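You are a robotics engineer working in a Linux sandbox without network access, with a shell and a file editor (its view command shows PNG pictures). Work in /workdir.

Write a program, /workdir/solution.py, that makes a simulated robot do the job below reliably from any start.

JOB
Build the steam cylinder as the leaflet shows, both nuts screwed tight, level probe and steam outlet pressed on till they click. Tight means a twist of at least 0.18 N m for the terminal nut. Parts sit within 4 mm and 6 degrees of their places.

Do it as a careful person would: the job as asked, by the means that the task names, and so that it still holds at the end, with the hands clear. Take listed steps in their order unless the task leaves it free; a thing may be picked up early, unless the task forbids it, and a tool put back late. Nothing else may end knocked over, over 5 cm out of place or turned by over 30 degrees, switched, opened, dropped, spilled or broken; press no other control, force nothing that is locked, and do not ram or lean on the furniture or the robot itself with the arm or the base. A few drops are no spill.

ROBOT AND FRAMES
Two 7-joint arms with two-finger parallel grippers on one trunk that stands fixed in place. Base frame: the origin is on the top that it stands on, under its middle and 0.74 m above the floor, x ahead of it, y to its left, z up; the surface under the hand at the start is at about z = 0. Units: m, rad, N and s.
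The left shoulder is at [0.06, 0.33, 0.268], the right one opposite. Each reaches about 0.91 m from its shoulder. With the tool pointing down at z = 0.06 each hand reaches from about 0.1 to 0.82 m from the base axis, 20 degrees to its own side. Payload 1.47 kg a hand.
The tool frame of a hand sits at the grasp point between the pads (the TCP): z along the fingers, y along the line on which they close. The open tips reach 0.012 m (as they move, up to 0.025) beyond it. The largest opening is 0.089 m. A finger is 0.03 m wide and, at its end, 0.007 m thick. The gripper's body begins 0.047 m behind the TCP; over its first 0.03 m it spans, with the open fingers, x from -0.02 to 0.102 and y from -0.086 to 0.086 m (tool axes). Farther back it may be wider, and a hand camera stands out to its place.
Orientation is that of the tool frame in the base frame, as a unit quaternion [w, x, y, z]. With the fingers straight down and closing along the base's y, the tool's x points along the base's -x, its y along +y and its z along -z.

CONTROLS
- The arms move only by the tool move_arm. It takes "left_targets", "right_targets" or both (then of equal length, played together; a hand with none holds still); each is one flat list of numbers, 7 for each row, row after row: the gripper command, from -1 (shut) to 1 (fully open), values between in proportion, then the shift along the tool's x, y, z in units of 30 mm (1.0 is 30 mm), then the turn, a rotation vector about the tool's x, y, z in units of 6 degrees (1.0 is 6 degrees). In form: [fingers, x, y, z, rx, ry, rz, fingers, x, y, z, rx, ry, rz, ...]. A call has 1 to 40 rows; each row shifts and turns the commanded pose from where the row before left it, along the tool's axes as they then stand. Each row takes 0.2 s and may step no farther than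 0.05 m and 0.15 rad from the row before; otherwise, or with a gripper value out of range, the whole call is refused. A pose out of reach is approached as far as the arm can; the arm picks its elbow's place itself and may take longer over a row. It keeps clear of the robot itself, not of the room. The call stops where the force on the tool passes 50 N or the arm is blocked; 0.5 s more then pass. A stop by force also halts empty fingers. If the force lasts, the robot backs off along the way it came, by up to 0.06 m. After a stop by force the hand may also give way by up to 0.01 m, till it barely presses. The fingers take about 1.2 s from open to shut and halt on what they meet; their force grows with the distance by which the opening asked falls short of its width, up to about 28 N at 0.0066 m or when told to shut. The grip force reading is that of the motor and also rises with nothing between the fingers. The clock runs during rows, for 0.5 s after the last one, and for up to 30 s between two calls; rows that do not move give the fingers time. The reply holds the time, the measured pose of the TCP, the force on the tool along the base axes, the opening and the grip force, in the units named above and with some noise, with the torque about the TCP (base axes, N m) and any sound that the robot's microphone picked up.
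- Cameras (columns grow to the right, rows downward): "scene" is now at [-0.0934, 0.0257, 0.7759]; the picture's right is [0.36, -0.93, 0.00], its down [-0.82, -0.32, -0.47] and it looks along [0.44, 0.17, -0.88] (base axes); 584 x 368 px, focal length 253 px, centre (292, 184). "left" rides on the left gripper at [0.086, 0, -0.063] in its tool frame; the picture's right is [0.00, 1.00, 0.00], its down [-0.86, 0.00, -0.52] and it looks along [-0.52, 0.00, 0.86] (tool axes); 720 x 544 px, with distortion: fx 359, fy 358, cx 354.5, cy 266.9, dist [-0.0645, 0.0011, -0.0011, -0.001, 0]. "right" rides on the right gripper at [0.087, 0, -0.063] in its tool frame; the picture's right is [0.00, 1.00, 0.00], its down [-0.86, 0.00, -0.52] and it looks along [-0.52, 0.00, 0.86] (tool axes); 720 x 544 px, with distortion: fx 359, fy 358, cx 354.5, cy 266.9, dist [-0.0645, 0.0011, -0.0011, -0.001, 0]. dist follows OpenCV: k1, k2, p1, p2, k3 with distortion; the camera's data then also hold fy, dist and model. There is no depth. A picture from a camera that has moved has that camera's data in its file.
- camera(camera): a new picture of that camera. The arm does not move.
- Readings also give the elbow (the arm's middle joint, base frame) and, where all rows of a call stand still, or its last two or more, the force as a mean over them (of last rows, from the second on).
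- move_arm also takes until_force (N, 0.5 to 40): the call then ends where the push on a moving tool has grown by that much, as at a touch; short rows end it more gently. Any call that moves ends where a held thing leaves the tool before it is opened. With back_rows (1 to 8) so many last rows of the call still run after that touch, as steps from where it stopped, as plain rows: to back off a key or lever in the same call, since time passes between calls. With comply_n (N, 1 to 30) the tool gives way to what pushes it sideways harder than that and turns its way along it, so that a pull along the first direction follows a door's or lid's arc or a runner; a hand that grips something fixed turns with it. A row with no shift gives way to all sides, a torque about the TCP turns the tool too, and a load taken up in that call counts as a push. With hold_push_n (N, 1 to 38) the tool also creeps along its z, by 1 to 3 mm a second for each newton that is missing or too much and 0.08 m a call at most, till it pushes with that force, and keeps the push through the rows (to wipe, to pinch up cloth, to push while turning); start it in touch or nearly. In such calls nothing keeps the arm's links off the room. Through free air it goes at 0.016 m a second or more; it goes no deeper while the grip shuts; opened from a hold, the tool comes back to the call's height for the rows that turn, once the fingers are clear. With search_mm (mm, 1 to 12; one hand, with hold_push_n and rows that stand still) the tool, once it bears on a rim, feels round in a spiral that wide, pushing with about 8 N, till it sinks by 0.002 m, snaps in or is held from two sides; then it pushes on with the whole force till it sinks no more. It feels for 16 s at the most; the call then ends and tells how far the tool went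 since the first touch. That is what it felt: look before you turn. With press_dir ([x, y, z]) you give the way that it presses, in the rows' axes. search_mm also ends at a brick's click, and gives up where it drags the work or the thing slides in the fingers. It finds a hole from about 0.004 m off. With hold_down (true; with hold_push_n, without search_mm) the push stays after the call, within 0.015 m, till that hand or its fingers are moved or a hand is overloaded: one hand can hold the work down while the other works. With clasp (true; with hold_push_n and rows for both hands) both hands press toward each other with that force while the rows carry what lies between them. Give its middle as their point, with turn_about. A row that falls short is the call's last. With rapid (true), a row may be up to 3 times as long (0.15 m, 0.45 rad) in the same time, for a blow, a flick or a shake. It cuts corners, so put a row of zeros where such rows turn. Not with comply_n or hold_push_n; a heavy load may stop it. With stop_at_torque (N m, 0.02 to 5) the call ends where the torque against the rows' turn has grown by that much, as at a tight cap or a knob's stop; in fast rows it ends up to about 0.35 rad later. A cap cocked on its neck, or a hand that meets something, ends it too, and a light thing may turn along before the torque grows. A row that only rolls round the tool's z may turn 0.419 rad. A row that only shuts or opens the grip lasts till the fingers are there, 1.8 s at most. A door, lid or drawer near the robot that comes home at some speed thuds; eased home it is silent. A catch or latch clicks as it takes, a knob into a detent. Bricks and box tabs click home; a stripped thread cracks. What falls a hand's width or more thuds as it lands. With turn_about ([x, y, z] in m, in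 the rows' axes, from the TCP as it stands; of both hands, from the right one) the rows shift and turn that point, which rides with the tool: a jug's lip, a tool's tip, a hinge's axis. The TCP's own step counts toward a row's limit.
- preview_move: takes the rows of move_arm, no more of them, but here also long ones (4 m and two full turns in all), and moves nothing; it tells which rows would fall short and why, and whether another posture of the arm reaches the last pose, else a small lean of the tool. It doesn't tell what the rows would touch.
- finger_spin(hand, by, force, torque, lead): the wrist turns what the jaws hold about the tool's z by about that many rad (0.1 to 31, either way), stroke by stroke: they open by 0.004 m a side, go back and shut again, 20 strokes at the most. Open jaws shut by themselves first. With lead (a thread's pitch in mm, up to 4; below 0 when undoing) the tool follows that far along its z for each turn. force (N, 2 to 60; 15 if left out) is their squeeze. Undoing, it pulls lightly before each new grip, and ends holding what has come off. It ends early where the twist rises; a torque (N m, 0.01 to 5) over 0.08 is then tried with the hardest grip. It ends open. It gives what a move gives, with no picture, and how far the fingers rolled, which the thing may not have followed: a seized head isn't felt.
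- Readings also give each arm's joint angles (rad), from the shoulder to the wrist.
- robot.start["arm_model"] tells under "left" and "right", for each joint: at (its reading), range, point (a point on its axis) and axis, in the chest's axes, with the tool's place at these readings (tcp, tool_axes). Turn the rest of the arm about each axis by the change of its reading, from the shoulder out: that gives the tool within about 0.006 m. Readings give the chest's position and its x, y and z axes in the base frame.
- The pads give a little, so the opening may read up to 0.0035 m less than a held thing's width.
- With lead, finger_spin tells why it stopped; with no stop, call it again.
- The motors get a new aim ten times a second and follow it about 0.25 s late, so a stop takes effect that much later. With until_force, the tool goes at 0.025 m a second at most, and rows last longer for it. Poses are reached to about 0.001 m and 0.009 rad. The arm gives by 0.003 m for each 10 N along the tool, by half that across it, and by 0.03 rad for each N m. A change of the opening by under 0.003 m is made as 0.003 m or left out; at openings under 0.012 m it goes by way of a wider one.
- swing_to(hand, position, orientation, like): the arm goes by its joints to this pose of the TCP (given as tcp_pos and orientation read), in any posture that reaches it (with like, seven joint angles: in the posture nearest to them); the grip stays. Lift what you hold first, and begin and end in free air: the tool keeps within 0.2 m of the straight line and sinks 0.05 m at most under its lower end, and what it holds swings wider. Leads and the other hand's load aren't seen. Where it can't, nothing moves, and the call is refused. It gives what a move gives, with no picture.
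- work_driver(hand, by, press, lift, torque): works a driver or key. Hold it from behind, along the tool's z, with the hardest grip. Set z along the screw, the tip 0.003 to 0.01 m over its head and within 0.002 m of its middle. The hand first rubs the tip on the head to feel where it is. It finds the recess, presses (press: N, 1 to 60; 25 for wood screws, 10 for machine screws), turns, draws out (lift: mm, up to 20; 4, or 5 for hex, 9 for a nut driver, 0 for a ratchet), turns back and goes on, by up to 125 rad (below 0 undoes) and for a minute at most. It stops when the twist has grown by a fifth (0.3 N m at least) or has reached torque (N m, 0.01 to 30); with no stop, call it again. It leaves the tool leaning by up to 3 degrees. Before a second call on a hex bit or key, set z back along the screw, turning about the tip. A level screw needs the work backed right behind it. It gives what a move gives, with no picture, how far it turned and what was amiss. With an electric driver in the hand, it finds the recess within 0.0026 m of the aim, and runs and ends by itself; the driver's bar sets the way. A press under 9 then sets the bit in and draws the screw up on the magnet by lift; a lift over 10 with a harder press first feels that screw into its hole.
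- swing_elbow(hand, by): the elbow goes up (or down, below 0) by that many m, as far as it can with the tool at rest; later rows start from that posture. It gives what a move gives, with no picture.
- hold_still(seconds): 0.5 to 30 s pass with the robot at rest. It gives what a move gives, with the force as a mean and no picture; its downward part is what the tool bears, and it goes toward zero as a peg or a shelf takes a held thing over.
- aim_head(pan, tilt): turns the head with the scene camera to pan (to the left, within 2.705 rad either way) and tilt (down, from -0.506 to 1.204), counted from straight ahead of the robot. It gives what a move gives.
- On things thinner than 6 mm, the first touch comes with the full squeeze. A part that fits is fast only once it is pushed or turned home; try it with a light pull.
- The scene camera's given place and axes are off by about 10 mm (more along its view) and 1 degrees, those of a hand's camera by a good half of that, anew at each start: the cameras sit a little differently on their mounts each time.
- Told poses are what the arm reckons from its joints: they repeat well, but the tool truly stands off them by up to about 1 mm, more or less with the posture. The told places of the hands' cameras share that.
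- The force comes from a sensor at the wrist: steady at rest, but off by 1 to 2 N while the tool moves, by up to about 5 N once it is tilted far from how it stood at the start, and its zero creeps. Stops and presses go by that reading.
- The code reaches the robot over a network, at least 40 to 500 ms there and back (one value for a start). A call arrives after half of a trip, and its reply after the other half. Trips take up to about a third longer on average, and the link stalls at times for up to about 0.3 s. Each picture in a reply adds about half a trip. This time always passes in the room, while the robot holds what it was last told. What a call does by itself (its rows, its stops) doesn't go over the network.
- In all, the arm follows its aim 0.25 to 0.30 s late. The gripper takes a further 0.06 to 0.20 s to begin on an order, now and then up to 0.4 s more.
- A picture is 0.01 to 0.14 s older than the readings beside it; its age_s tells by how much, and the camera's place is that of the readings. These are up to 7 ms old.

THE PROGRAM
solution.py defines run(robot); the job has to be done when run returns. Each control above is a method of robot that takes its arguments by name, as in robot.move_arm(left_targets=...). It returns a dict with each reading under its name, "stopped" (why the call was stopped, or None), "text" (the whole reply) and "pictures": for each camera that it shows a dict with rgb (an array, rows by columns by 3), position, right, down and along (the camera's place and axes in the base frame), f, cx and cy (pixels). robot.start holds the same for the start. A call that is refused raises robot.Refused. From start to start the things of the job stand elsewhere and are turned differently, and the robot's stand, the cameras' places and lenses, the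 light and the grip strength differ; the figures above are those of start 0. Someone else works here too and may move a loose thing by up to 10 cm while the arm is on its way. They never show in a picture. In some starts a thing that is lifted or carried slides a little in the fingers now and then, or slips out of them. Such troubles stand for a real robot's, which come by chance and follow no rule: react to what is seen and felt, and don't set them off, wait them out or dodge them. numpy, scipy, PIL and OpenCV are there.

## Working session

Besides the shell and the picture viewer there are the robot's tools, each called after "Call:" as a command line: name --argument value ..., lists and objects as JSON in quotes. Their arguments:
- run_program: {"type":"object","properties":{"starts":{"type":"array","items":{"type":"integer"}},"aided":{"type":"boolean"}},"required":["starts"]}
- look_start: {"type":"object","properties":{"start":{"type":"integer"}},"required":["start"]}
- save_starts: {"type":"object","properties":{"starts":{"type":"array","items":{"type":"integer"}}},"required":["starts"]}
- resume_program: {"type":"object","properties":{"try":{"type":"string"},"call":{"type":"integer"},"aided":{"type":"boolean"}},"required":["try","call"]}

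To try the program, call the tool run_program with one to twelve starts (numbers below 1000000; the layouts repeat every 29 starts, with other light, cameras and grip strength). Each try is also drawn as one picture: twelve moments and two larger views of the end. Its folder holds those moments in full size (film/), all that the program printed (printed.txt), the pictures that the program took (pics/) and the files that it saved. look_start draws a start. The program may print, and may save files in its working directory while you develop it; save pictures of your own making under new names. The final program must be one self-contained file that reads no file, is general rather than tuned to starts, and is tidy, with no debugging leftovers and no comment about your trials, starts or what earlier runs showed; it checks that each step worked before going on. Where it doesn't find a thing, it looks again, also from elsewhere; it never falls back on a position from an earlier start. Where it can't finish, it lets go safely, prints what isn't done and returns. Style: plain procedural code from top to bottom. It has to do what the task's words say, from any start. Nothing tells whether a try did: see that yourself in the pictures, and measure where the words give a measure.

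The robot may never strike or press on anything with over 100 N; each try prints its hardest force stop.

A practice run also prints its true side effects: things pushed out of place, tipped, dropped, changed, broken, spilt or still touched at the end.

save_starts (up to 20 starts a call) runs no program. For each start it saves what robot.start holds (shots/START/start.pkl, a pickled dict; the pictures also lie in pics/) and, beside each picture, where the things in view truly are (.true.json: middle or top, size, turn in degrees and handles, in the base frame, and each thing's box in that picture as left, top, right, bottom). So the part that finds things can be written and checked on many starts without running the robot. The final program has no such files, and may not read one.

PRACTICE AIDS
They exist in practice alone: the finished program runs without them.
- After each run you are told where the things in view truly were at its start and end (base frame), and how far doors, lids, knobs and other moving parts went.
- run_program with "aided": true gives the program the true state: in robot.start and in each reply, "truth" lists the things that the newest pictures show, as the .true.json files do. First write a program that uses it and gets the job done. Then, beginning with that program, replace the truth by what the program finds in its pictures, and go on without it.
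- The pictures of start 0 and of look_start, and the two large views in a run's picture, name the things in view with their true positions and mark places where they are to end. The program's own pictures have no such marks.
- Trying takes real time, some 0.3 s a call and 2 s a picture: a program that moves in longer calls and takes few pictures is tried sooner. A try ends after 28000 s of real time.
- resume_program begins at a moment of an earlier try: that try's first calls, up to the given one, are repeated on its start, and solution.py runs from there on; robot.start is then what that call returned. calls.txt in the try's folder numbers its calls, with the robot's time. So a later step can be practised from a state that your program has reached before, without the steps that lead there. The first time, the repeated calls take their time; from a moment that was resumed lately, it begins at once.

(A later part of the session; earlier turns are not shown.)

View /workdir/o052.png

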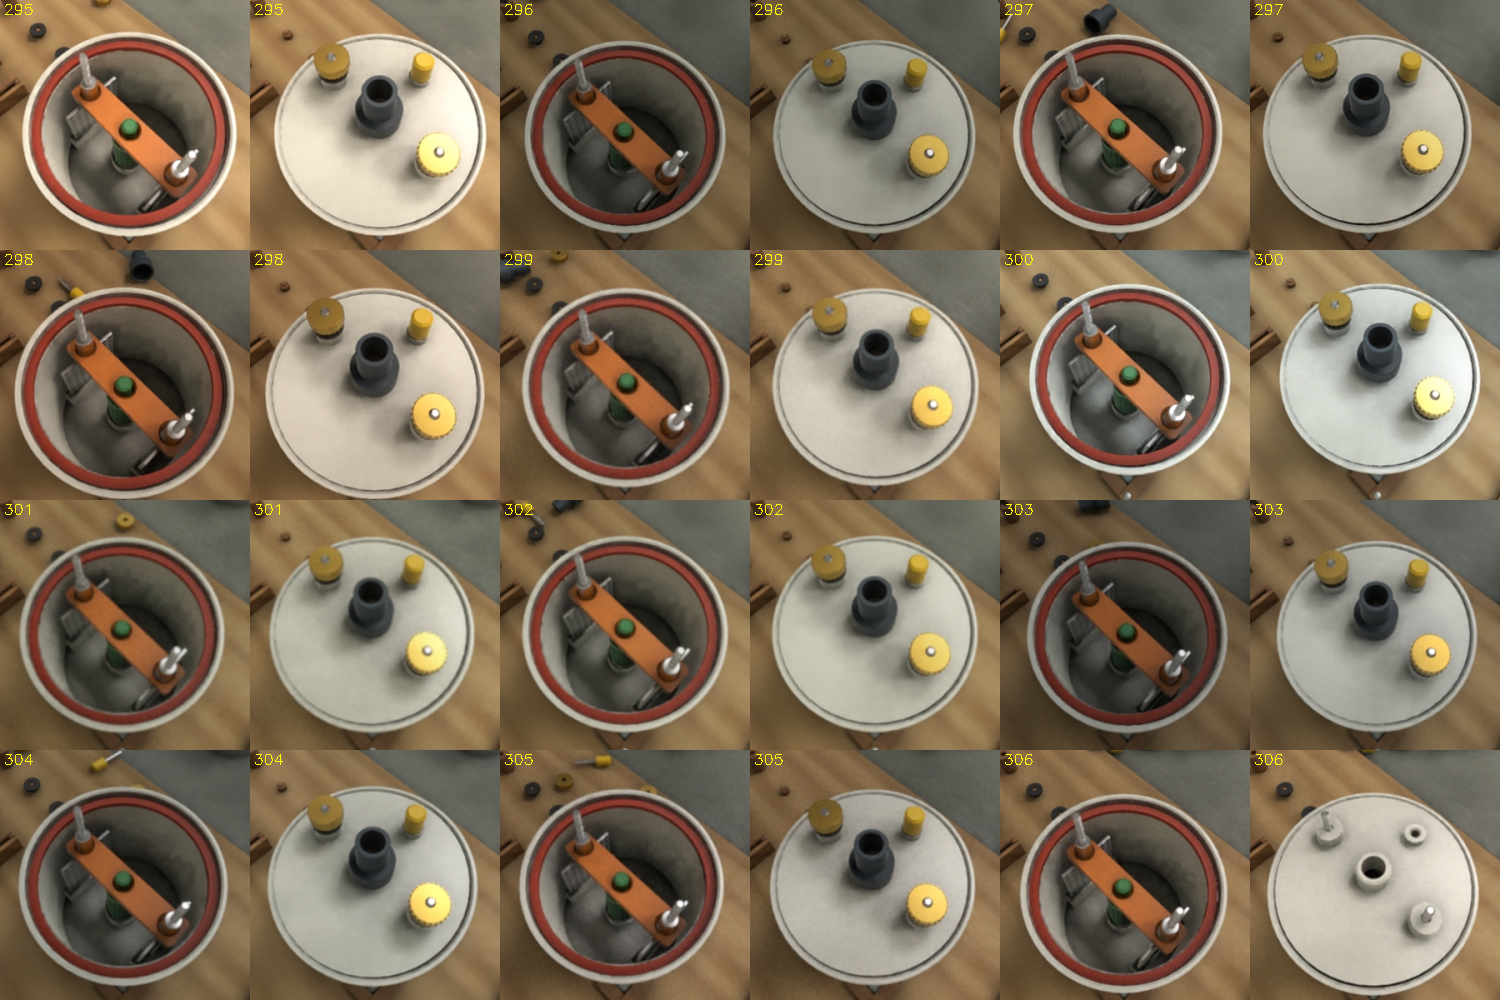

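View /workdir/runs/052_start306/film.png

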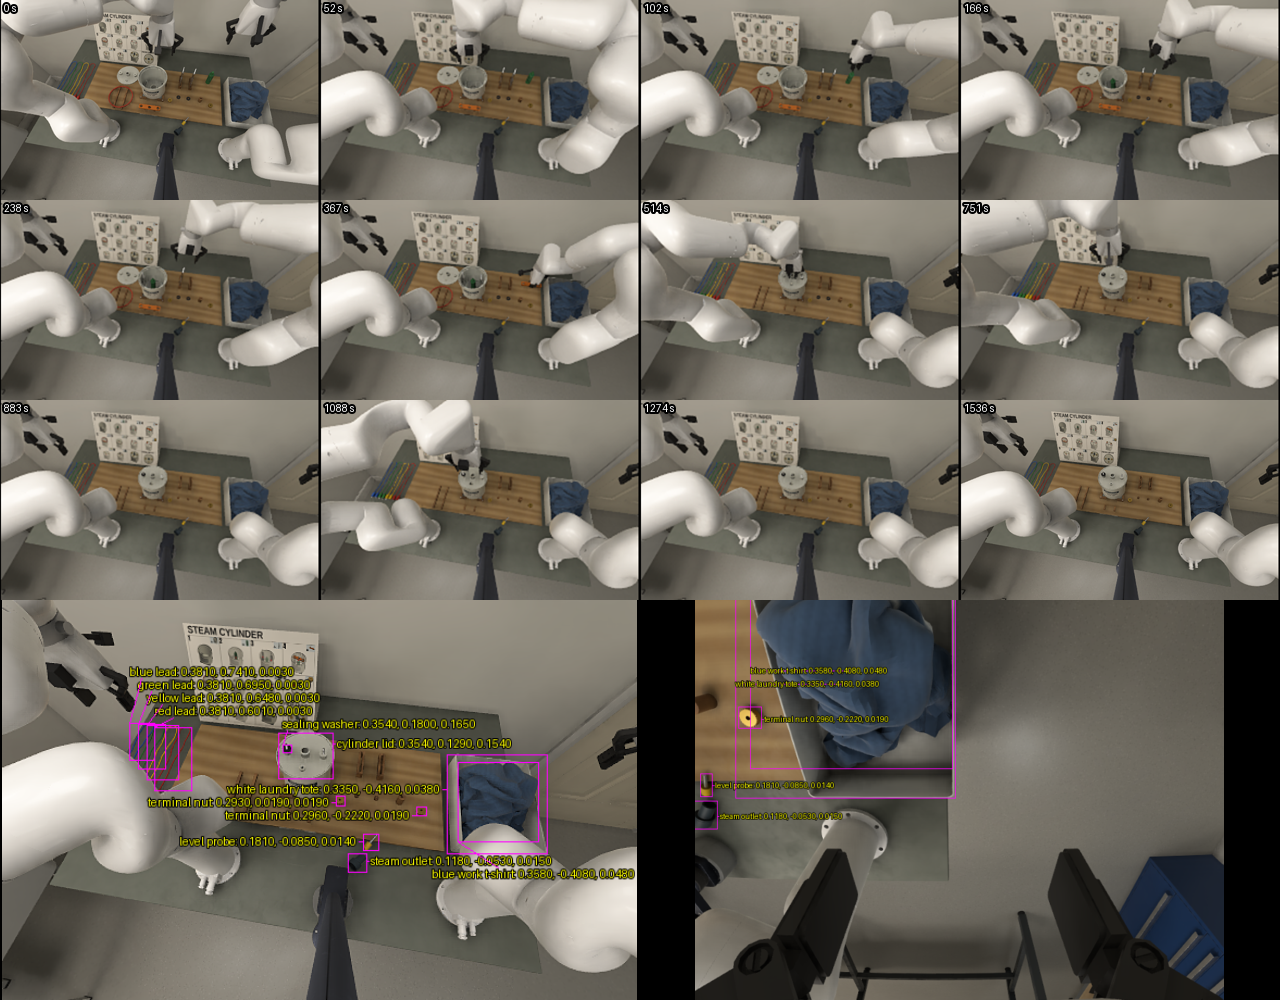

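```bash
cd /workdir; cmp solution.py final_052.py && echo same; wc -l solution.py; ls runs | tail -20; tail -40 runs/052_start306/printed.txt
```

```text
same
1880 solution.py
051_start1080
051_start1081
051_start1082
051_start1083
051_start1084
051_start1085
051_start1086
051_start1087
052_start295
052_start296
052_start297
052_start298
052_start299
052_start300
052_start301
052_start302
052_start303
052_start304
052_start305
052_start306
Setback: the right hand was stopped: stopped (right hand): the held thing left the tool; the commanded pose is now the measured one
Setback: the washer was not found
Setback: the washer was not found
Setback: the washer was not found
Setback: the washer was not found
Setback: the washer was not found
Setback: the washer was not found
Setback: the washer was not found
Not done: washer, nut, nut, probe, outlet
```

```bash
cd /workdir; ls runs/052_start306; sed -n 375,470p runs/052_start306/calls.txt | cut -c1-170; ls src
```

```text
calls.txt
film
film.png
pics
printed.txt
solution.py
375 608.9 s move_arm
376 609.2 s camera
377 609.7 s preview_move
378 613.1 s move_arm
379 613.3 s camera
380 614.2 s preview_move
381 617.1 s move_arm
382 618.9 s move_arm
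383 619.1 s preview_move
384 619.3 s camera
385 622.8 s move_arm
386 624.3 s move_arm
387 627.1 s move_arm
388 627.5 s preview_move
389 629.9 s move_arm
390 631.3 s swing_to
391 632.3 s move_arm
392 633.4 s move_arm
393 636.1 s swing_to
394 639.5 s swing_to
395 639.8 s camera
396 640.3 s preview_move
397 643.6 s move_arm
398 643.9 s camera
399 650.1 s swing_to
400 650.3 s camera
401 651.8 s swing_to
402 652.0 s camera
403 656.1 s swing_to
404 659.5 s swing_to
405 661.7 s move_arm
406 661.9 s camera
407 663.6 s swing_to
408 663.9 s camera
409 669.6 s swing_to
410 672.9 s swing_to
411 673.1 s preview_move
412 675.0 s move_arm
413 675.3 s camera
414 675.9 s preview_move
415 679.2 s move_arm
416 679.4 s camera
417 687.9 s preview_move
418 689.9 s move_arm
419 692.0 s swing_to
420 692.2 s camera
421 694.0 s swing_to
422 694.2 s camera
423 697.2 s swing_to
424 699.6 s swing_to
425 699.8 s camera
426 702.4 s swing_to
427 702.6 s camera
428 705.3 s swing_to
429 705.5 s preview_move
430 707.2 s move_arm
431 707.5 s camera
432 708.0 s preview_move
433 711.3 s move_arm
434 711.5 s camera
435 712.0 s preview_move
436 715.4 s move_arm
437 715.6 s camera
438 716.1 s preview_move
439 719.5 s move_arm
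440 719.8 s camera
441 722.9 s preview_move
442 723.9 s move_arm
443 726.8 s swing_to
444 729.5 s swing_to
445 729.7 s camera
446 731.4 s swing_to
447 731.6 s camera
448 734.9 s swing_to
449 738.9 s swing_to
450 739.1 s camera
451 741.5 s swing_to
452 741.7 s camera
453 747.0 s swing_to
454 750.5 s swing_to
455 750.8 s preview_move
456 751.7 s move_arm
457 751.9 s camera
458 752.4 s preview_move
459 755.8 s move_arm
460 756.0 s camera
461 756.5 s preview_move
462 759.9 s move_arm
463 760.1 s camera
464 760.6 s preview_move
465 761.5 s move_arm
466 764.4 s swing_to
467 764.7 s preview_move
468 765.6 s move_arm
469 765.9 s camera
470 768.9 s preview_move
a_head.py
b_motion.py
c_solids.py
d_kit.py
e_vision.py
f_find.py
g_plan.py
h_move.py
i_handle.py
j_build.py
```

```bash
cd /workdir; ls runs/052_start306/pics | awk -F_ '$1>=380 && $1<=460' | grep png | tr '\n' ' '; ls runs/052_start306/film; cat src/j_build.py | head -330
```

```text
386_right.png 399_right.png 411_left.png 414_left.png 421_right.png 424_right.png 429_right.png 441_left.png 444_left.png 446_left.png 448_left.png 452_right.png 454_right.png 460_left.png 00_0s.png
01_52s.png
02_102s.png
03_166s.png
04_238s.png
05_367s.png
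06_514s.png
07_751s.png
08_883s.png
09_1088s.png
10_1274s.png
11_1536s.png


# ---------------------------------------------------------------- the steps of the leaflet

MOST_SETBACKS = 8  # in one step


def place_of(step):
    """The part's pose in the cylinder's frame."""
    return shift(*np.array(step[1:4]) / 1000) @ about_z(step[4])


def seat_of(step):
    """The goal at which the part is let go."""
    lean = {"electrode": 42, "probe": 36, "outlet": 36}.get(step[0], 8)
    return goal_at(step[0], SCENE["shell"] @ shift(z=LET_GO.get(step[0], 0)) @ place_of(step), -lean, lean)


def gates(step):
    """Where the part's bottom has to be when it meets each of its guides, in the base frame."""
    reach = 0.06 if step[0] in ("bar", "lid") else 0.01
    for name in GUIDES[step[0]]:
        guides = [solid for solid in BUILT if solid["name"] == name
                  and np.linalg.norm((solid["centre"] - place_of(step)[:3, 3])[:2]) < reach]
        yield apply(SCENE["shell"], [*np.mean([solid["centre"][:2] for solid in guides], axis=0), top_of(guides[0])])


def sink(hand, gate, level):
    """Lowers the tool from a gate's level to this one, feeling its way where the part catches. True if it gets in."""
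    def gets_below(height):
        creep(hand, shift(z=min(0, level - 0.002 - AIM[hand][2, 3])) @ AIM[hand], 7, 0.003)
        return tool_pose(hand)[2, 3] < height

    start, inside = AIM[hand], max(gate - 0.0075, level + 0.003)
    if HELD[hand]["kind"] != "electrode":
        if gets_below(level + 0.0025):
            return True
        move(hand, AIM[hand], hold_push_n=8, search_mm=4, press_dir=(AIM[hand][:3, :3].T @ -UP).tolist())
        return gets_below(inside)
    # An electrode would turn in the fingers if it were dragged, so it is lifted between tries.
    for x, y in ((0, 0.002), (0, -0.002), (0.002, 0), (-0.002, 0), (0, 0)):
        if gets_below(inside):
            return True
        move(hand, shift(z=start[2, 3] - AIM[hand][2, 3]) @ AIM[hand], 0.005)
        move(hand, shift(x, y) @ start)
    return False


def thread_in(hand, gate_tools, seated_tool):
    """Lowers the held part past each of its guides in turn. True if it reaches its seat."""
    creep(hand, shift(z=0.005) @ gate_tools[0], 4)
    settle(hand, gate_tools[0], HELD[hand]["grip"][:3, 3])
    for above, below in zip(gate_tools, gate_tools[1:]):
        if not (sink(hand, above[2, 3], below[2, 3] + 0.006)
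                and creep(hand, shift(*(below - above)[:2, 3]) @ AIM[hand], 10)):
            return False
    return sink(hand, gate_tools[-1][2, 3], seated_tool[2, 3])


def insert(hand, step):
    """Lowers the held part into its seat and lets it go."""
    for _ in range(3):
        seat, before = seat_of(step), SCENE["shell"]
        view, tool = present(hand, seat, next(gates(step))[2] - seat["pose"][2, 3] + HOVER.get(step[0], 0.022))
        grip = HELD[hand]["grip"]
        review_cylinder([view], [(SOLIDS[step[0]], view["tool"] @ grip)])
        tool = SCENE["shell"] @ inverse(before) @ tool
        if thread_in(hand, [shift(*(gate - (tool @ grip)[:3, 3])) @ tool for gate in gates(step)], tool):
            release(hand)
            return
        glide(hand, shift(z=view["tool"][2, 3] - AIM[hand][2, 3]) @ AIM[hand], 15)
    raise Trouble("the %s does not go into its place" % step[0])


def find_seated(step):
    """Looks for the step's part in its place, home or not. Gives its pose, or None."""
    kind, home = step[0], SCENE["shell"] @ place_of(step)
    views, others = close_views(np.r_[home[:2, 3], 0.19]), bodies()
    if not views:
        return None
    fits = [follow(views, SOLIDS[kind], shift(z=height) @ home, 0.005, (1.5, 1.5, 1.5, 2, 2, 2), others)
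            for height in np.arange(0, LET_GO.get(kind, 0) + 0.002, 0.003)]
    score, pose = which_way_up(views, kind, best(by_colour(views, kind, fit, others) for fit in fits), others)
    others = [(SOLIDS[kind], pose)] if score > SURE else []
    review_cylinder(views, others)
    review_pins(views, others)
    return pose if score > SURE else None


def is_home(step, pose):
    """Whether no point of the part stands much above its place."""
    points = part_shape(step[0])["points"]
    return pose is not None and (apply(pose, points) - apply(place_of(step), points))[:, 2].max() < 0.0045


def is_started(step, pose):
    """Whether a nut stands the right way up on its stud, or a push fit on its boss."""
    return pose is not None and step[0] in ("nut", "probe", "outlet") and tilt(pose) < 90


def note_built(step, pose):
    """Adds the part to the cylinder. Its pins stand where they were measured, until the lid holds them."""
    for pin in BUILT:
        if step[0] == "lid" and pin["name"] in PINS:
            pin.update(centre=np.r_[np.round(pin["centre"][:2] / 0.05) * 0.05, pin["centre"][2]], held=True)
    for solid in SOLIDS[step[0]]:
        built = dict(placed(solid, place_of(step)), edges=solid["round"])
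        if solid["name"] in PINS:
            built["centre"][:2] = apply(inverse(SCENE["shell"]) @ pose, solid["centre"])[:2]
        BUILT.append(built)


def tighten(pose):
    """Runs the nut down its stud until it takes the torque."""
    nut, room = {"kind": "nut", "pose": shift(*pose[:3, 3])}, obstacles()
    grip_point = pose[:3, 3] + (finger_reach(NUT_WIDTH) + 0.001) * UP
    options = [(hand, hand_pose(grip_point, outward_heading(hand, pose[:3, 3]) + roll - 180))
               for hand in HANDS for roll in (75, 105)]
    for hand, tool in sorted(options, key=lambda option: strain(*option)):
        grasp = {"hand": hand, "tool": tool, "opening": NUT_WIDTH + 0.014}
        if in_reach(hand, tool, riding(hand), room) and come_down_on(nut, grasp):
            break
    else:
        FAILED.clear()
        raise Trouble("no hand can turn the nut")
    start, turned = AIM[hand], 0
    for _ in range(5):
        reply = call("finger_spin", hand=hand, by=15, force=15, torque=TIGHT_TORQUE, lead=1000 * PITCH)
        AIM[hand], OPENING[hand] = tool_pose(hand), reading(hand, "gripper_width")
        turned += reply["fingers rolled"]
        if reply["stopped"]:
            break
        move(hand, shift(z=-min(turned * PITCH / (2 * np.pi), LET_GO["nut"])) @ start)
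    jaws(hand, grasp["opening"])
    lift_clear(hand)
    if "torque" not in (reply["stopped"] or ""):
        raise Trouble("the nut did not get tight")


def press_home(kind, pose):
    """Presses on the part's top with the shut fingers until it clicks."""
    room, top = obstacles(), apply(pose, UP * max(map(top_of, SOLIDS[kind])))
    options = [(hand, hand_pose(top + finger_reach(0) * UP, yaw)) for hand in HANDS for yaw in range(0, 360, 45)]
    for hand, tool in sorted(options, key=lambda option: strain(*option)):
        if in_reach(hand, tool, riding(hand), room) and approach(hand, shift(z=0.03) @ tool, 0):
            break
    else:
        raise Trouble("no hand can press the %s" % kind)
    glide(hand, shift(z=0.008) @ tool)
    settle(hand, tool)
    free, force = np.array(reading(hand, "wrist_force")), np.zeros(3)
    creep(hand, shift(z=-0.04) @ AIM[hand], 4, 0.002)
    for _ in range(40):
        stopped = move(hand, shift(*(0.00015 * force[:2]), -0.0025) @ AIM[hand], stop_at_torque=5)["stopped"]
        force = reading(hand, "wrist_force") - free
        if CLICKS or stopped or force[2] > 46:
            break
    move(hand, shift(z=0.02) @ tool_pose(hand), 0.005)
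    lift_clear(hand)
    if not CLICKS:
        raise Trouble("the %s did not click" % kind)


def in_cylinder(part):
    return np.linalg.norm((part["pose"] - SCENE["shell"])[:2, 3]) < 0.08


def bring_to_seat(step):
    """Takes a part of the step's kind to its seat, laying it down on the way where it needs another grip."""
    kind = step[0]
    part = min((part for part in LOOSE if part["kind"] == kind),
               key=lambda part: (not in_cylinder(part), tilt(part["pose"])), default=None)
    for _ in range(6):
        if part is None or not (in_cylinder(part) or inspect(part)):
            raise Trouble("the %s was not found" % kind)
        seat = seat_of(step)
        hand, goal = pick_by_plan(part, plans(part, seat, obstacles(part)))
        if goal is seat:
            insert(hand, step)
            return
        if hand:
            part = lay_down(hand, goal)
        elif not (make_room(part, seat) or draw_out(part)):
            break
    FAILED.clear()
    raise Trouble("no way was found to grip the %s" % kind)


def do_step(index, after_trouble):
    """Does one step of the leaflet. After trouble, it first finds out how things now stand."""
    step, kind, pose = STEPS[index], STEPS[index][0], None
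    if after_trouble:
        let_go()
        pose = find_seated(step)
        take_stock([later[0] for later in STEPS[index + (pose is not None):]])
        if pose is not None and not (is_home(step, pose) or is_started(step, pose)):
            LOOSE.append({"kind": kind, "pose": pose})
            pose = None
    if pose is None:
        CLICKS.clear()
        bring_to_seat(step)
        pose = find_seated(step)
    if is_started(step, pose) and kind == "nut":
        tighten(pose)
        pose = find_seated(step)
    elif is_started(step, pose) and not (CLICKS and is_home(step, pose)):
        CLICKS.clear()
        press_home(kind, pose)
        pose = find_seated(step)
    if not is_home(step, pose):
        raise Trouble("the %s does not sit in its place" % kind)
    note_built(step, pose)
    FAILED.clear()


def run(robot):
    connect(robot)
    done, setbacks, views = 0, 0, None
    while done < len(STEPS) and setbacks < MOST_SETBACKS:
        try:
            if views is None:
                views = get_bearings()
                take_stock([step[0] for step in STEPS], views)
            do_step(done, setbacks > 0)
            done, setbacks = done + 1, 0
        except Trouble as trouble:
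            setbacks += 1
            print("Setback:", trouble)
    with suppress(Trouble):
        let_go()
    for hand in HANDS:
        with suppress(Trouble):
            park(hand)
    undone = [step[0] for step in STEPS[done:]]
    print("Not done: " + ", ".join(undone) if undone else "The steam cylinder is built.")
```

View /workdir/runs/052_start306/film.png

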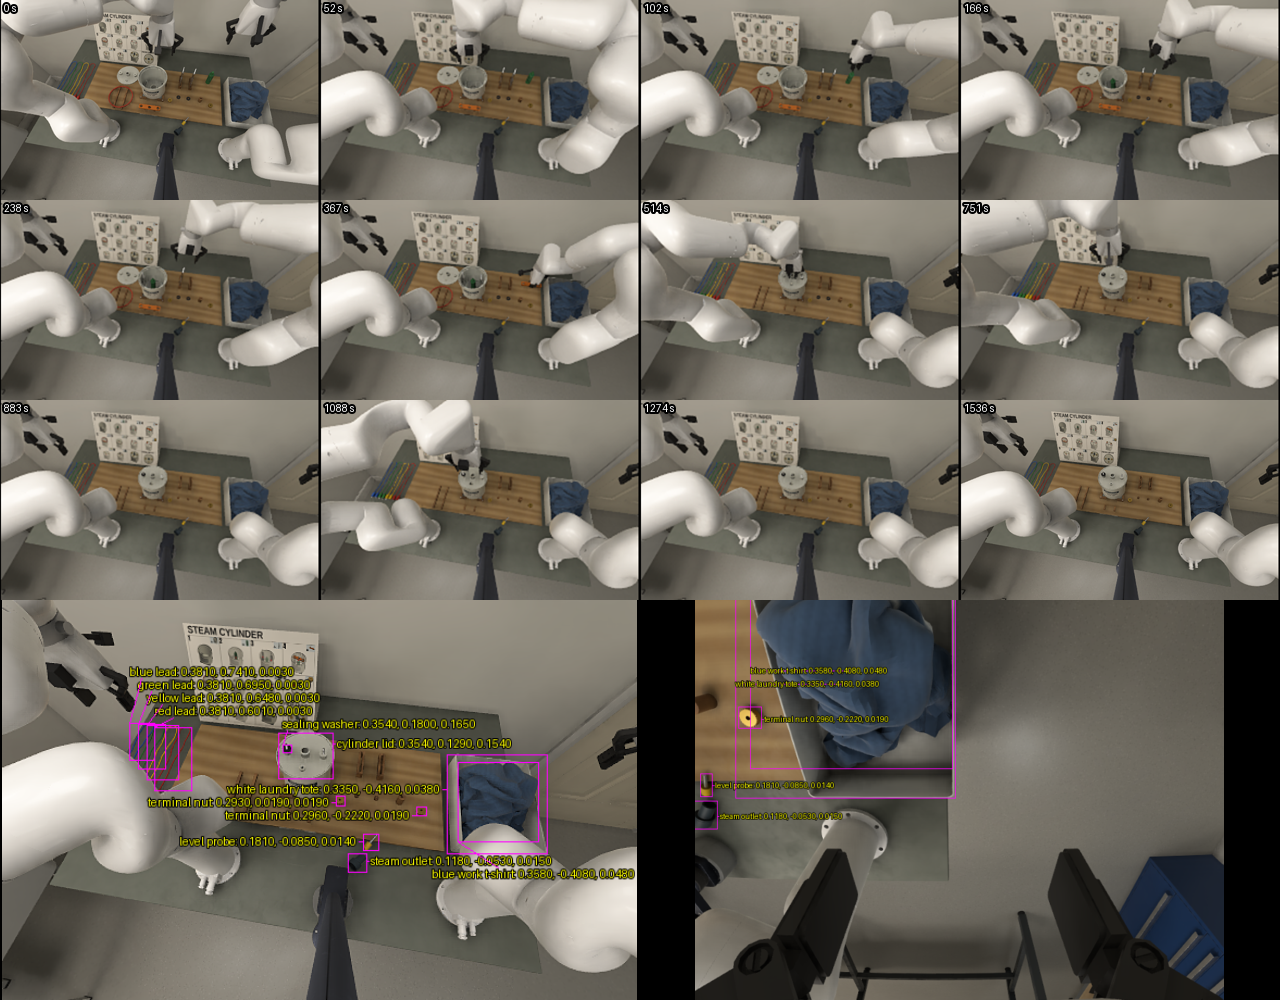

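```bash
cd /workdir; cat src/f_find.py; ls runs/052_start306/pics | grep png | tr '\n' ' '
```

```text
# ---------------------------------------------------------------- finding the parts

SCENE = {name: shift(z=-2) for name in ("board", "shell", "leaflet")}  # their poses; out of the way until found
BUILT = []   # solids of the cylinder as far as it is built
LOOSE = []   # the parts still to be fitted: {"kind", "pose"}

RANDOM = np.random.default_rng(0)
TURNS = np.array([about_z(angle) for angle in range(0, 360, 15)])
CERTAIN, SURE, PLAUSIBLE = 0.42, 0.3, 0.2                 # scores of a fit
LEVEL, TIPPED = (3, 3, 0.7, 0.1, 0.1, 4), (3, 3, 2, 5, 5, 5)  # how far a fit may stray, in mm and degrees


def bodies(*without):
    """Everything known that can hide or obstruct a part, as solids and pose."""
    return [(BUILT, SCENE["shell"]), (SOLIDS["board"], SCENE["board"]), (SOLIDS["leaflet"], SCENE["leaflet"])] + [
        (SOLIDS[part["kind"]], part["pose"]) for part in LOOSE if not any(part is other for other in without)]


def surface(solids, spacing=0.004):
    return np.vstack([edges_of(solid, spacing)[0] for solid in solids])


def middle(kind, pose):
    return apply(pose, SOLIDS[kind][0]["centre"])


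def hangs(kind, pose):
    """Whether a flat part hangs or leans on something."""
    return kind in FLAT and 8 < tilt(pose) < 172


def rolls(pose):
    return 45 < tilt(pose) < 135


def blockers(views, point, reach, without=None):
    """Those solids that lie near enough to the lines of sight to hide something within reach of the point."""
    lines = np.vstack([np.linspace(point, camera_pose(view)[:3, 3], 40) for view in views])
    near = [([solid for solid in solids if distance_to(solid, apply(inverse(pose), lines)).min() < reach + 0.006], pose)
            for solids, pose in bodies(without)]
    return [body for body in near if body[0]]


def coloured(view, kind, pixels):
    red, green, blue = np.moveaxis(np.log((sample(view["image"], pixels) + 1) / WHITE[view["hand"]]), -1, 0)
    values, ranges = np.stack([red - green, blue - green, green], axis=-1)[..., None, :], np.array(COLOURS[kind])
    return ((values > ranges[..., 0]) & (values < ranges[..., 1])).all(axis=-1).any(axis=-1)


def colour_share(views, kind, pose, others, changes=np.eye(4)):
    """How much of the part would show its colour at this pose, or after each of these small changes of it."""
    if kind not in COLOURS:
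        return 1.0

    def share(solid, unseen):
        core = dict(solid, size=np.maximum(solid["size"] - 0.003, 0.001))
        if core["round"] and core["hole"]:
            core["hole"] += 0.003
        points = surface([core])
        points = points[::1 + len(points) // 100]
        shown = [(view, points[in_sight(view, apply(pose, points), others)]) for view in views]
        hits = np.hstack([coloured(view, kind, project(view, seen, changes @ pose)) for view, seen in shown])
        return (hits.sum(axis=-1) + unseen) / (hits.shape[-1] + 1)

    # Only its peg tells the strainer's ends apart.
    pegs = [share(solid, 1) for solid in SOLIDS[kind] if solid["name"] == "peg"]
    return np.min([share(SOLIDS[kind][0], 0)] + pegs, axis=0)


def resting(kind, point, level, part_tilt, part_heading):
    """The pose of a part that rests on this level with its middle over the point."""
    pose = about_z(part_heading) @ about_y(part_tilt)
    lowest = apply(pose, surface(SOLIDS[kind], 0.002))[:, 2].min()
    return shift(*(point[:2] - middle(kind, pose)[:2]), level - lowest) @ pose


def supports():
    """What a part can lie on besides the table, as solids and pose."""
    return [([solid for solid in SOLIDS["board"] if solid["edges"]], SCENE["board"]), (BUILT, SCENE["shell"])]


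def levels_near(point):
    """Heights of the surfaces near the point that a part could rest on."""
    aloft = int(point[2] > ON_CYLINDER)
    solids, pose = supports()[aloft]
    local = apply(inverse(pose), point)
    levels = [top_of(solid) for solid in solids if aloft * ON_CYLINDER < top_of(solid) < LID_TOP + 0.003
              and distance_to(solid, np.array([[*local[:2], solid["centre"][2]]]))[0] < 0.03 + 0.05 * aloft]
    if not levels or (abs(local[:2]) > SOLIDS["board"][0]["size"][:2] - 0.02).any():
        levels.append(0.0)
    return sorted(set(np.round(levels, 4)))


def rests_near(kind, point):
    """Poses in which the part could rest near the point, each with how far its fit may stray."""
    stands = apply(SCENE["board"], HOLDERS["electrode"])
    if kind == "electrode" and np.linalg.norm(stands[:, :2] - point[:2], axis=1).min() < 0.012:
        stand = shift(*point[:2], BOARD_TOP) @ about_z(heading(SCENE["board"][:3, 1]))
        return [(stand @ about_y(lean), (3, 3, 0.5, 1, 0.3, 1)) for lean in np.arange(-2.4, 2.5, 0.8)]
    level_rests, edge_rests = RESTS[kind]
    levels, rests, axis = levels_near(point), [], shift(*point[:2])
    for level in levels:
        for part_tilt, step in level_rests + (edge_rests if level < levels[-1] else ()):
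            first = resting(kind, point, level, part_tilt, 0)
            spreads = LEVEL if (part_tilt, step) in level_rests else TIPPED
            angles = range(0, 360 if part_tilt else SYMMETRY.get(kind, 360), step)
            rests += [(axis @ about_z(angle) @ inverse(axis) @ first, spreads) for angle in angles]
    if kind == "bar" and np.linalg.norm(point[:2] - SCENE["shell"][:2, 3]) < 0.05:  # rolled over beside the pins
        rests += [(resting(kind, point, PLATES_TOP + lift, roll, heading(SCENE["shell"][:3, 0])), TIPPED)
                  for lift in (0, 0.007) for roll in range(0, 180, 15)]
    return rests


def support_gap(kind, pose):
    """How far the part, at this pose, would float above its support; below zero it would sink into it."""
    points = apply(pose, surface(SOLIDS[kind], 0.003))
    gaps = [distance_to(solid, apply(inverse(frame), points)).min() for solids, frame in supports() for solid in solids]
    return min(points[:, 2].min(), *gaps)


def by_colour(views, kind, fit, others):
    """The fit, with its score lowered where its colour is wrong."""
    score, pose = fit
    return score * min(1, 0.4 + 1.2 * colour_share(views, kind, pose, others)), pose


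def judged(views, kind, fit, others):
    """The fit of a loose part, with its score lowered where its colour or its support is wrong."""
    score, pose = by_colour(views, kind, fit, others)
    if kind != "electrode" or tilt(pose) > 10:
        score *= np.exp(-(max(0, abs(support_gap(kind, pose)) - 0.0015) / 0.003) ** 2)
    return score, pose


def weakest_match(views, solids, pose, others):
    """How well the body's edges match in the direction in which they do worst; a mere straight line fails this."""
    matched, count = 0, 2
    for view in views:
        points, normals = outline(view, solids, pose, others)
        weights = (unit(normals @ camera_pose(view)[:2, :2].T) @ TURNS[:12, :2, 0].T) ** 4
        matched = matched + agreement(view, "sharp", project(view, points, pose), normals) @ weights
        count = count + weights.sum(axis=0)
    return (matched / count).min()


def ranked(fits):
    return sorted(fits, key=lambda fit: -fit[0])


def best(fits):
    return ranked(fits)[0]


def shaken(views, kind, pose, others):
    """The pose of a part that may lie askew: tries random changes of its pose and narrows them down round the best."""
    spread = np.diag([0.012] * 3 + [0.25] * 3) ** 2
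    for _ in range(12):
        values = np.vstack([np.zeros(6), RANDOM.multivariate_normal(np.zeros(6), spread, 1000)])
        centre = shift(*middle(kind, pose))
        changes = centre @ nudge(values) @ inverse(centre)
        merits = (edge_share(views, SOLIDS[kind], pose, others, changes)
                  + colour_share(views, kind, pose, others, changes) / 2)
        elite = np.argsort(-merits)[:25]
        pose, apart = changes[elite[0]] @ pose, values[elite] - values[elite[0]]
        spread = 0.15 * spread + 0.7 * apart.T @ apart / len(apart)
    return pose


def turned_over(kind, pose):
    """The pose of the part when it lies the other way up, with its main solid in the same place."""
    return pose @ shift(z=2 * SOLIDS[kind][0]["centre"][2]) @ about_y(180)


def which_way_up(views, kind, fit, others):
    """The fit, turned over if need be. A nut looks much the same either way up, but for the edge of its collar."""
    score, pose = fit
    if kind != "nut" or rolls(pose):
        return fit
    collar_down, collar_up = sorted((pose, turned_over(kind, pose)), key=tilt)
    _, collar_up = refine(views, SOLIDS[kind], collar_up, TIPPED, others)
    matches = []
    for view in views:
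        points, normals = outline(view, [NUT_COLLAR], collar_up, others + [(SOLIDS[kind][:1], collar_up)])
        matches += list(agreement(view, "sharp", project(view, points, collar_up), normals))
    shows = sum(matches) / (len(matches) + 5) > 0.18
    return fit if shows == (tilt(pose) > 90) else (score, collar_up if shows else collar_down)


def identify(views, kind, point, span, part=None):
    """Finds how a part lies within span of the point; for a known part it tries harder. Gives score and pose."""
    views = [view for view in views if in_picture(view, project(view, point)).all()]
    if not views:
        return 0.0, None
    views, solids = sorted(views, key=lambda view: np.linalg.norm(camera_pose(view)[:3, 3] - point))[:3], SOLIDS[kind]
    others = blockers(views, point, span + np.linalg.norm(surface(solids) - solids[0]["centre"], axis=1).max(), part)

    def fitted(judge, pose, spreads):
        score, pose = judge(views, kind, refine(views, solids, pose, spreads, others), others)
        return score if kind == "strainer" else min(score, 1.3 * weakest_match(views, solids, pose, others)), pose

    def merit(fit):
        """Of two poses that fit about equally well, the one that explains more edges is right."""
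        return fit[0] * sum(len(outline(view, solids, fit[1], others)[0]) for view in views) ** 0.4

    rough = ranked(scan(views, solids, pose, span, others) + (spreads,) for pose, spreads in rests_near(kind, point))
    likely = ranked(judged(views, kind, fit[:2], others) + fit[2:] for fit in rough[:24])[:6]
    fit = max((fitted(judged, pose, spreads) for _, pose, spreads in likely), key=merit)
    if part is not None and fit[0] < CERTAIN:
        starts = [part["pose"], fit[1]] * 2 + [guess[1] for guess in likely]
        _, pose = max((fitted(by_colour, shaken(views, kind, pose, others), TIPPED) for pose in starts), key=merit)
        angles = range(0, SYMMETRY.get(kind, 1), 6)
        other = max((fitted(by_colour, pose @ about_z(angle), TIPPED) for angle in angles), key=merit)
        if other[0] > SURE and merit(other) > 1.25 * merit(fit) and abs(support_gap(kind, other[1])) < 0.012:
            fit = other
    return fit if part is None else which_way_up(views, kind, fit, others)


def patches(views, kind, count):
    """The places on and round the board, and on the cylinder, where the kind's colour is thickest."""
    cell = 0.0025
    x, y = np.meshgrid(np.arange(-0.33, 0.385, cell), np.arange(-0.445, 0.445, cell))
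    points = apply(SCENE["board"], np.c_[x.ravel(), y.ravel(), np.full(x.size, 0.024)])
    points[np.linalg.norm(points[:, :2] - SCENE["shell"][:2, 3], axis=1) < 0.078, 2] = LID_TOP + 0.007
    for view in views:
        view.setdefault("ground", in_sight(view, points, [(SOLIDS["shell"], SCENE["shell"])]))
    votes = (sum(coloured(view, kind, project(view, points)) & view["ground"] for view in views)
             / (sum(view["ground"] for view in views) + 0.3))
    inner, outer = PATCHES[kind]
    steps = np.arange(-int(1.6 * outer / cell), int(1.6 * outer / cell) + 1) * cell
    radius = np.hypot(steps, steps[:, None])
    inside, around = (radius >= inner) & (radius <= outer), radius > 1.3 * outer
    strength = cv2.filter2D(votes.reshape(x.shape), -1, inside / inside.sum() - 0.7 * around / around.sum()).ravel()
    found = []
    while len(found) < count and strength.max() > 0.06:
        found.append(points[np.argmax(strength)])
        strength[np.linalg.norm(points - found[-1], axis=1) < 2 * outer] = 0
    return found


def coloured_room(views, kind):
    """The points over and round the board at which most of the views see the kind's colour."""
    points = apply(SCENE["board"], np.mgrid[-0.25:0.3:0.004, -0.445:0.445:0.004, 0:0.26:0.004].reshape(3, -1).T)
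    votes = sum(coloured(view, kind, project(view, points)) for view in views)
    points, votes = points[votes >= 3], votes[votes >= 3]
    return points[votes > 0.7 * sum(in_sight(view, points, [(BUILT, SCENE["shell"])]) for view in views)]


def askew(views, kind):
    """Fits for a part that hangs or leans, from those of many random poses that best fill the room of its colour."""
    cloud, core, others = coloured_room(views, kind), surface(SOLIDS[kind][:1], 0.02), bodies()
    if len(cloud) < 20:
        return []
    turns = Rotation.random(80000, RANDOM).as_matrix()
    turns = turns[turns[:, 2, 2] > -0.2]
    places = RANDOM.choice(cloud, len(turns)) - (turns @ RANDOM.choice(core, len(turns))[..., None])[..., 0]
    gaps, _ = KDTree(cloud).query(core @ turns.swapaxes(1, 2) + places[:, None], distance_upper_bound=0.02)
    fits = []
    for k in np.argsort(np.minimum(gaps, 0.02).sum(axis=1))[:5]:
        pose = shaken(views, kind, shift(*places[k]) @ turn(turn_vector(turns[k])), others)
        fits.append(by_colour(views, kind, refine(views, SOLIDS[kind], pose, TIPPED, others), others))
    return ranked(fits)[:2]


def leads(views, kind, count):
    """Scores and poses of what looks like such a part in these views, the most likely first."""
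    def fits_at(places, span):
        return [fit for fit in ranked(identify(views, kind, place, span) for place in places) if fit[0] > 0.08]

    if kind in HOLDERS:
        yield from fits_at(apply(SCENE["board"], HOLDERS[kind]), 0.004)
    yield from fits_at(patches(views, "plate" if kind == "electrode" else kind, count + 3), SPANS.get(kind, 0.012))
    if kind in ("strainer", "bar", "gasket"):
        yield from askew(views, kind)


def find_shell(views):
    """Searches the whole work area for the shell's rim. Gives score and pose."""
    return best(scan(views, SOLIDS["shell"][:2], shift(x, y), 0.04, [])
                for x in np.arange(0.24, 0.53, 0.07) for y in np.arange(-0.2, 0.45, 0.07))


def find_leaflet(views):
    """Searches behind the board for the leaflet, which leans there. True if it is found."""
    start = SCENE["board"] @ shift(0.188, 0.22, 0.005) @ about_y(30)
    score, pose = follow(views, SOLIDS["leaflet"], start, 0.07, (3, 3, 0.5, 0.1, 0.5, 2), [(BUILT, SCENE["shell"])])
    if score > SURE:
        SCENE["leaflet"] = pose
    return score > SURE


def fit_mount(hand, views, names):
    """Adjusts how the camera sits on the hand, together with the named things' places. Gives the score."""
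    def poses(values):
        changes = values[6:].reshape(-1, 3)
        return [SCENE[name] @ nudge([x, y, 0, 0, 0, angle]) for name, (x, y, angle) in zip(names, changes)]

    def poses_for(values, view):
        return camera_pose(view) @ inverse(nudge(values)) @ inverse(camera_pose(view)) @ poses(values)

    spreads = [0.004] * 3 + [0.01] * 3 + [0.003, 0.003, 0.03] * len(names)
    values, score = adjust(views, [SOLIDS[name] for name in names], poses_for, spreads, [], (5, 4, 3, 3, 2, 2))
    MOUNT[hand] = MOUNT[hand] @ nudge(values)
    SCENE.update(zip(names, poses(values)))
    return score


def calibrate(hand, round_views, far_views):
    """Measures the camera's mount, the shell and the board from views round the shell and others. Gives the score."""
    rows, places = [], []
    for view in round_views:
        _, pose = best(scan([view], SOLIDS["shell"], shift(z=z) @ SCENE["shell"], 0.024, [])
                       for z in np.linspace(-0.016, 0.016, 9))
        places.append(pose[:3, 3])
        rows.append(np.c_[-camera_pose(view)[:3, :3], np.eye(3)[:, :2]])
    rough = np.linalg.lstsq(np.vstack(rows), np.concatenate(places), rcond=None)[0]
    MOUNT[hand] = MOUNT[hand] @ shift(*rough[:3])
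    SCENE["shell"] = shift(*rough[3:])
    score = fit_mount(hand, round_views, ["shell"])
    shell = [(SOLIDS["shell"], SCENE["shell"])]
    _, SCENE["board"] = best(scan(round_views, SOLIDS["board"], SCENE["shell"] @ about_z(angle), 0.006, shell)
                             for angle in np.arange(-5, 5.1, 0.5))
    fit_mount(hand, round_views + far_views, ["shell", "board"])
    rim = apply(SCENE["shell"], edges_of(tube(78.4, 148.9, 149), 0.01)[0])
    WHITE[hand] = np.median(np.vstack([sample(view["image"], project(view, rim)) for view in round_views]), axis=0)
    return score
000_left.png 000_right.png 000_scene.png 005_left.png 007_left.png 011_left.png 014_left.png 018_left.png 025_left.png 032_right.png 035_right.png 040_right.png 044_right.png 047_right.png 051_right.png 059_right.png 062_right.png 066_right.png 070_right.png 076_right.png 091_right.png 105_left.png 109_left.png 116_right.png 119_right.png 127_right.png 141_right.png 155_left.png 158_left.png 165_right.png 168_right.png 176_right.png 190_right.png 203_left.png 206_left.png 213_right.png 218_right.png 227_right.png 238_right.png 247_right.png 250_right.png 255_right.png 268_right.png 283_left.png 287_left.png 291_left.png 294_left.png 299_left.png 312_left.png 320_left.png 324_left.png 328_left.png 331_left.png 336_left.png 349_left.png 362_left.png 365_left.png 371_right.png 378_right.png 386_right.png 399_right.png 411_left.png 414_left.png 421_right.png 424_right.png 429_right.png 441_left.png 444_left.png 446_left.png 448_left.png 452_right.png 454_right.png 460_left.png 463_left.png 467_left.png 469_left.png 472_right.png 474_right.png 478_right.png 482_right.png 485_right.png 488_right.png 493_left.png 495_left.png 498_right.png 500_right.png 506_left.png 509_left.png 512_left.png 518_left.png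 523_left.png 526_left.png 528_left.png 530_left.png 534_right.png 536_right.png 541_left.png 544_left.png 548_left.png 550_left.png 554_right.png 556_right.png 560_right.png 563_right.png 566_right.png 569_right.png 574_left.png 576_left.png 579_right.png 581_right.png 587_left.png 590_left.png 593_left.png 599_left.png 604_left.png 607_left.png 609_left.png 611_left.png 615_right.png 617_right.png 620_left.png 622_left.png 625_right.png 627_right.png 631_right.png 634_right.png 637_right.png 640_right.png 646_left.png 648_left.png 651_right.png 653_right.png 658_left.png 661_left.png 664_left.png 670_left.png 676_left.png 679_left.png 681_left.png 683_left.png 686_right.png 688_right.png 693_left.png 696_left.png 700_left.png 703_left.png 706_right.png 708_right.png 712_right.png 715_right.png 718_right.png 721_right.png 726_left.png 728_left.png 731_right.png 733_right.png 739_left.png 742_left.png 745_left.png 751_left.png 756_left.png 759_left.png 761_left.png 763_left.png 766_right.png 768_right.png 771_left.png 774_left.png 777_right.png 779_right.png 783_right.png 786_right.png 789_right.png 792_right.png 799_left.png 802_left.png 806_left.png 808_left.png 811_right.png 813_right.png 819_left.png 822_left.png 825_left.png 831_left.png 836_left.png 839_left.png 841_left.png 843_left.png 846_right.png 848_right.png 851_left.png 853_left.png 857_right.png 859_right.png 863_right.png 866_right.png 869_right.png 872_right.png 877_left.png 879_left.png 882_right.png 884_right.png 889_left.png 892_left.png 895_left.png 901_left.png 907_left.png 910_left.png 912_left.png 914_left.png 917_right.png 919_right.png 922_left.png 924_left.png 927_right.png 929_right.png 933_right.png 936_right.png 939_right.png 942_right.png 948_left.png 950_left.png 953_right.png 955_right.png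 960_left.png 963_left.png 966_left.png 972_left.png 
```

```bash
cd /workdir; python3 - <<'E'
import cv2, numpy as np
d='runs/052_start306/pics/'
def sheet(names,out):
    ims=[]
    for n in names:
        im=cv2.imread(d+n+'.png'); cv2.putText(im,n,(5,20),0,0.7,(0,255,255),2); ims.append(im)
    while len(ims)%2: ims.append(ims[0]*0)
    cv2.imwrite(out,np.vstack([np.hstack(ims[i:i+2]) for i in range(0,len(ims),2)]))
sheet(['386_right','399_right','441_left','444_left','446_left','448_left'],'v1.png')
sheet(['452_right','454_right','467_left','469_left','472_right','474_right'],'v2.png')
E
```

```text
(no output)
```

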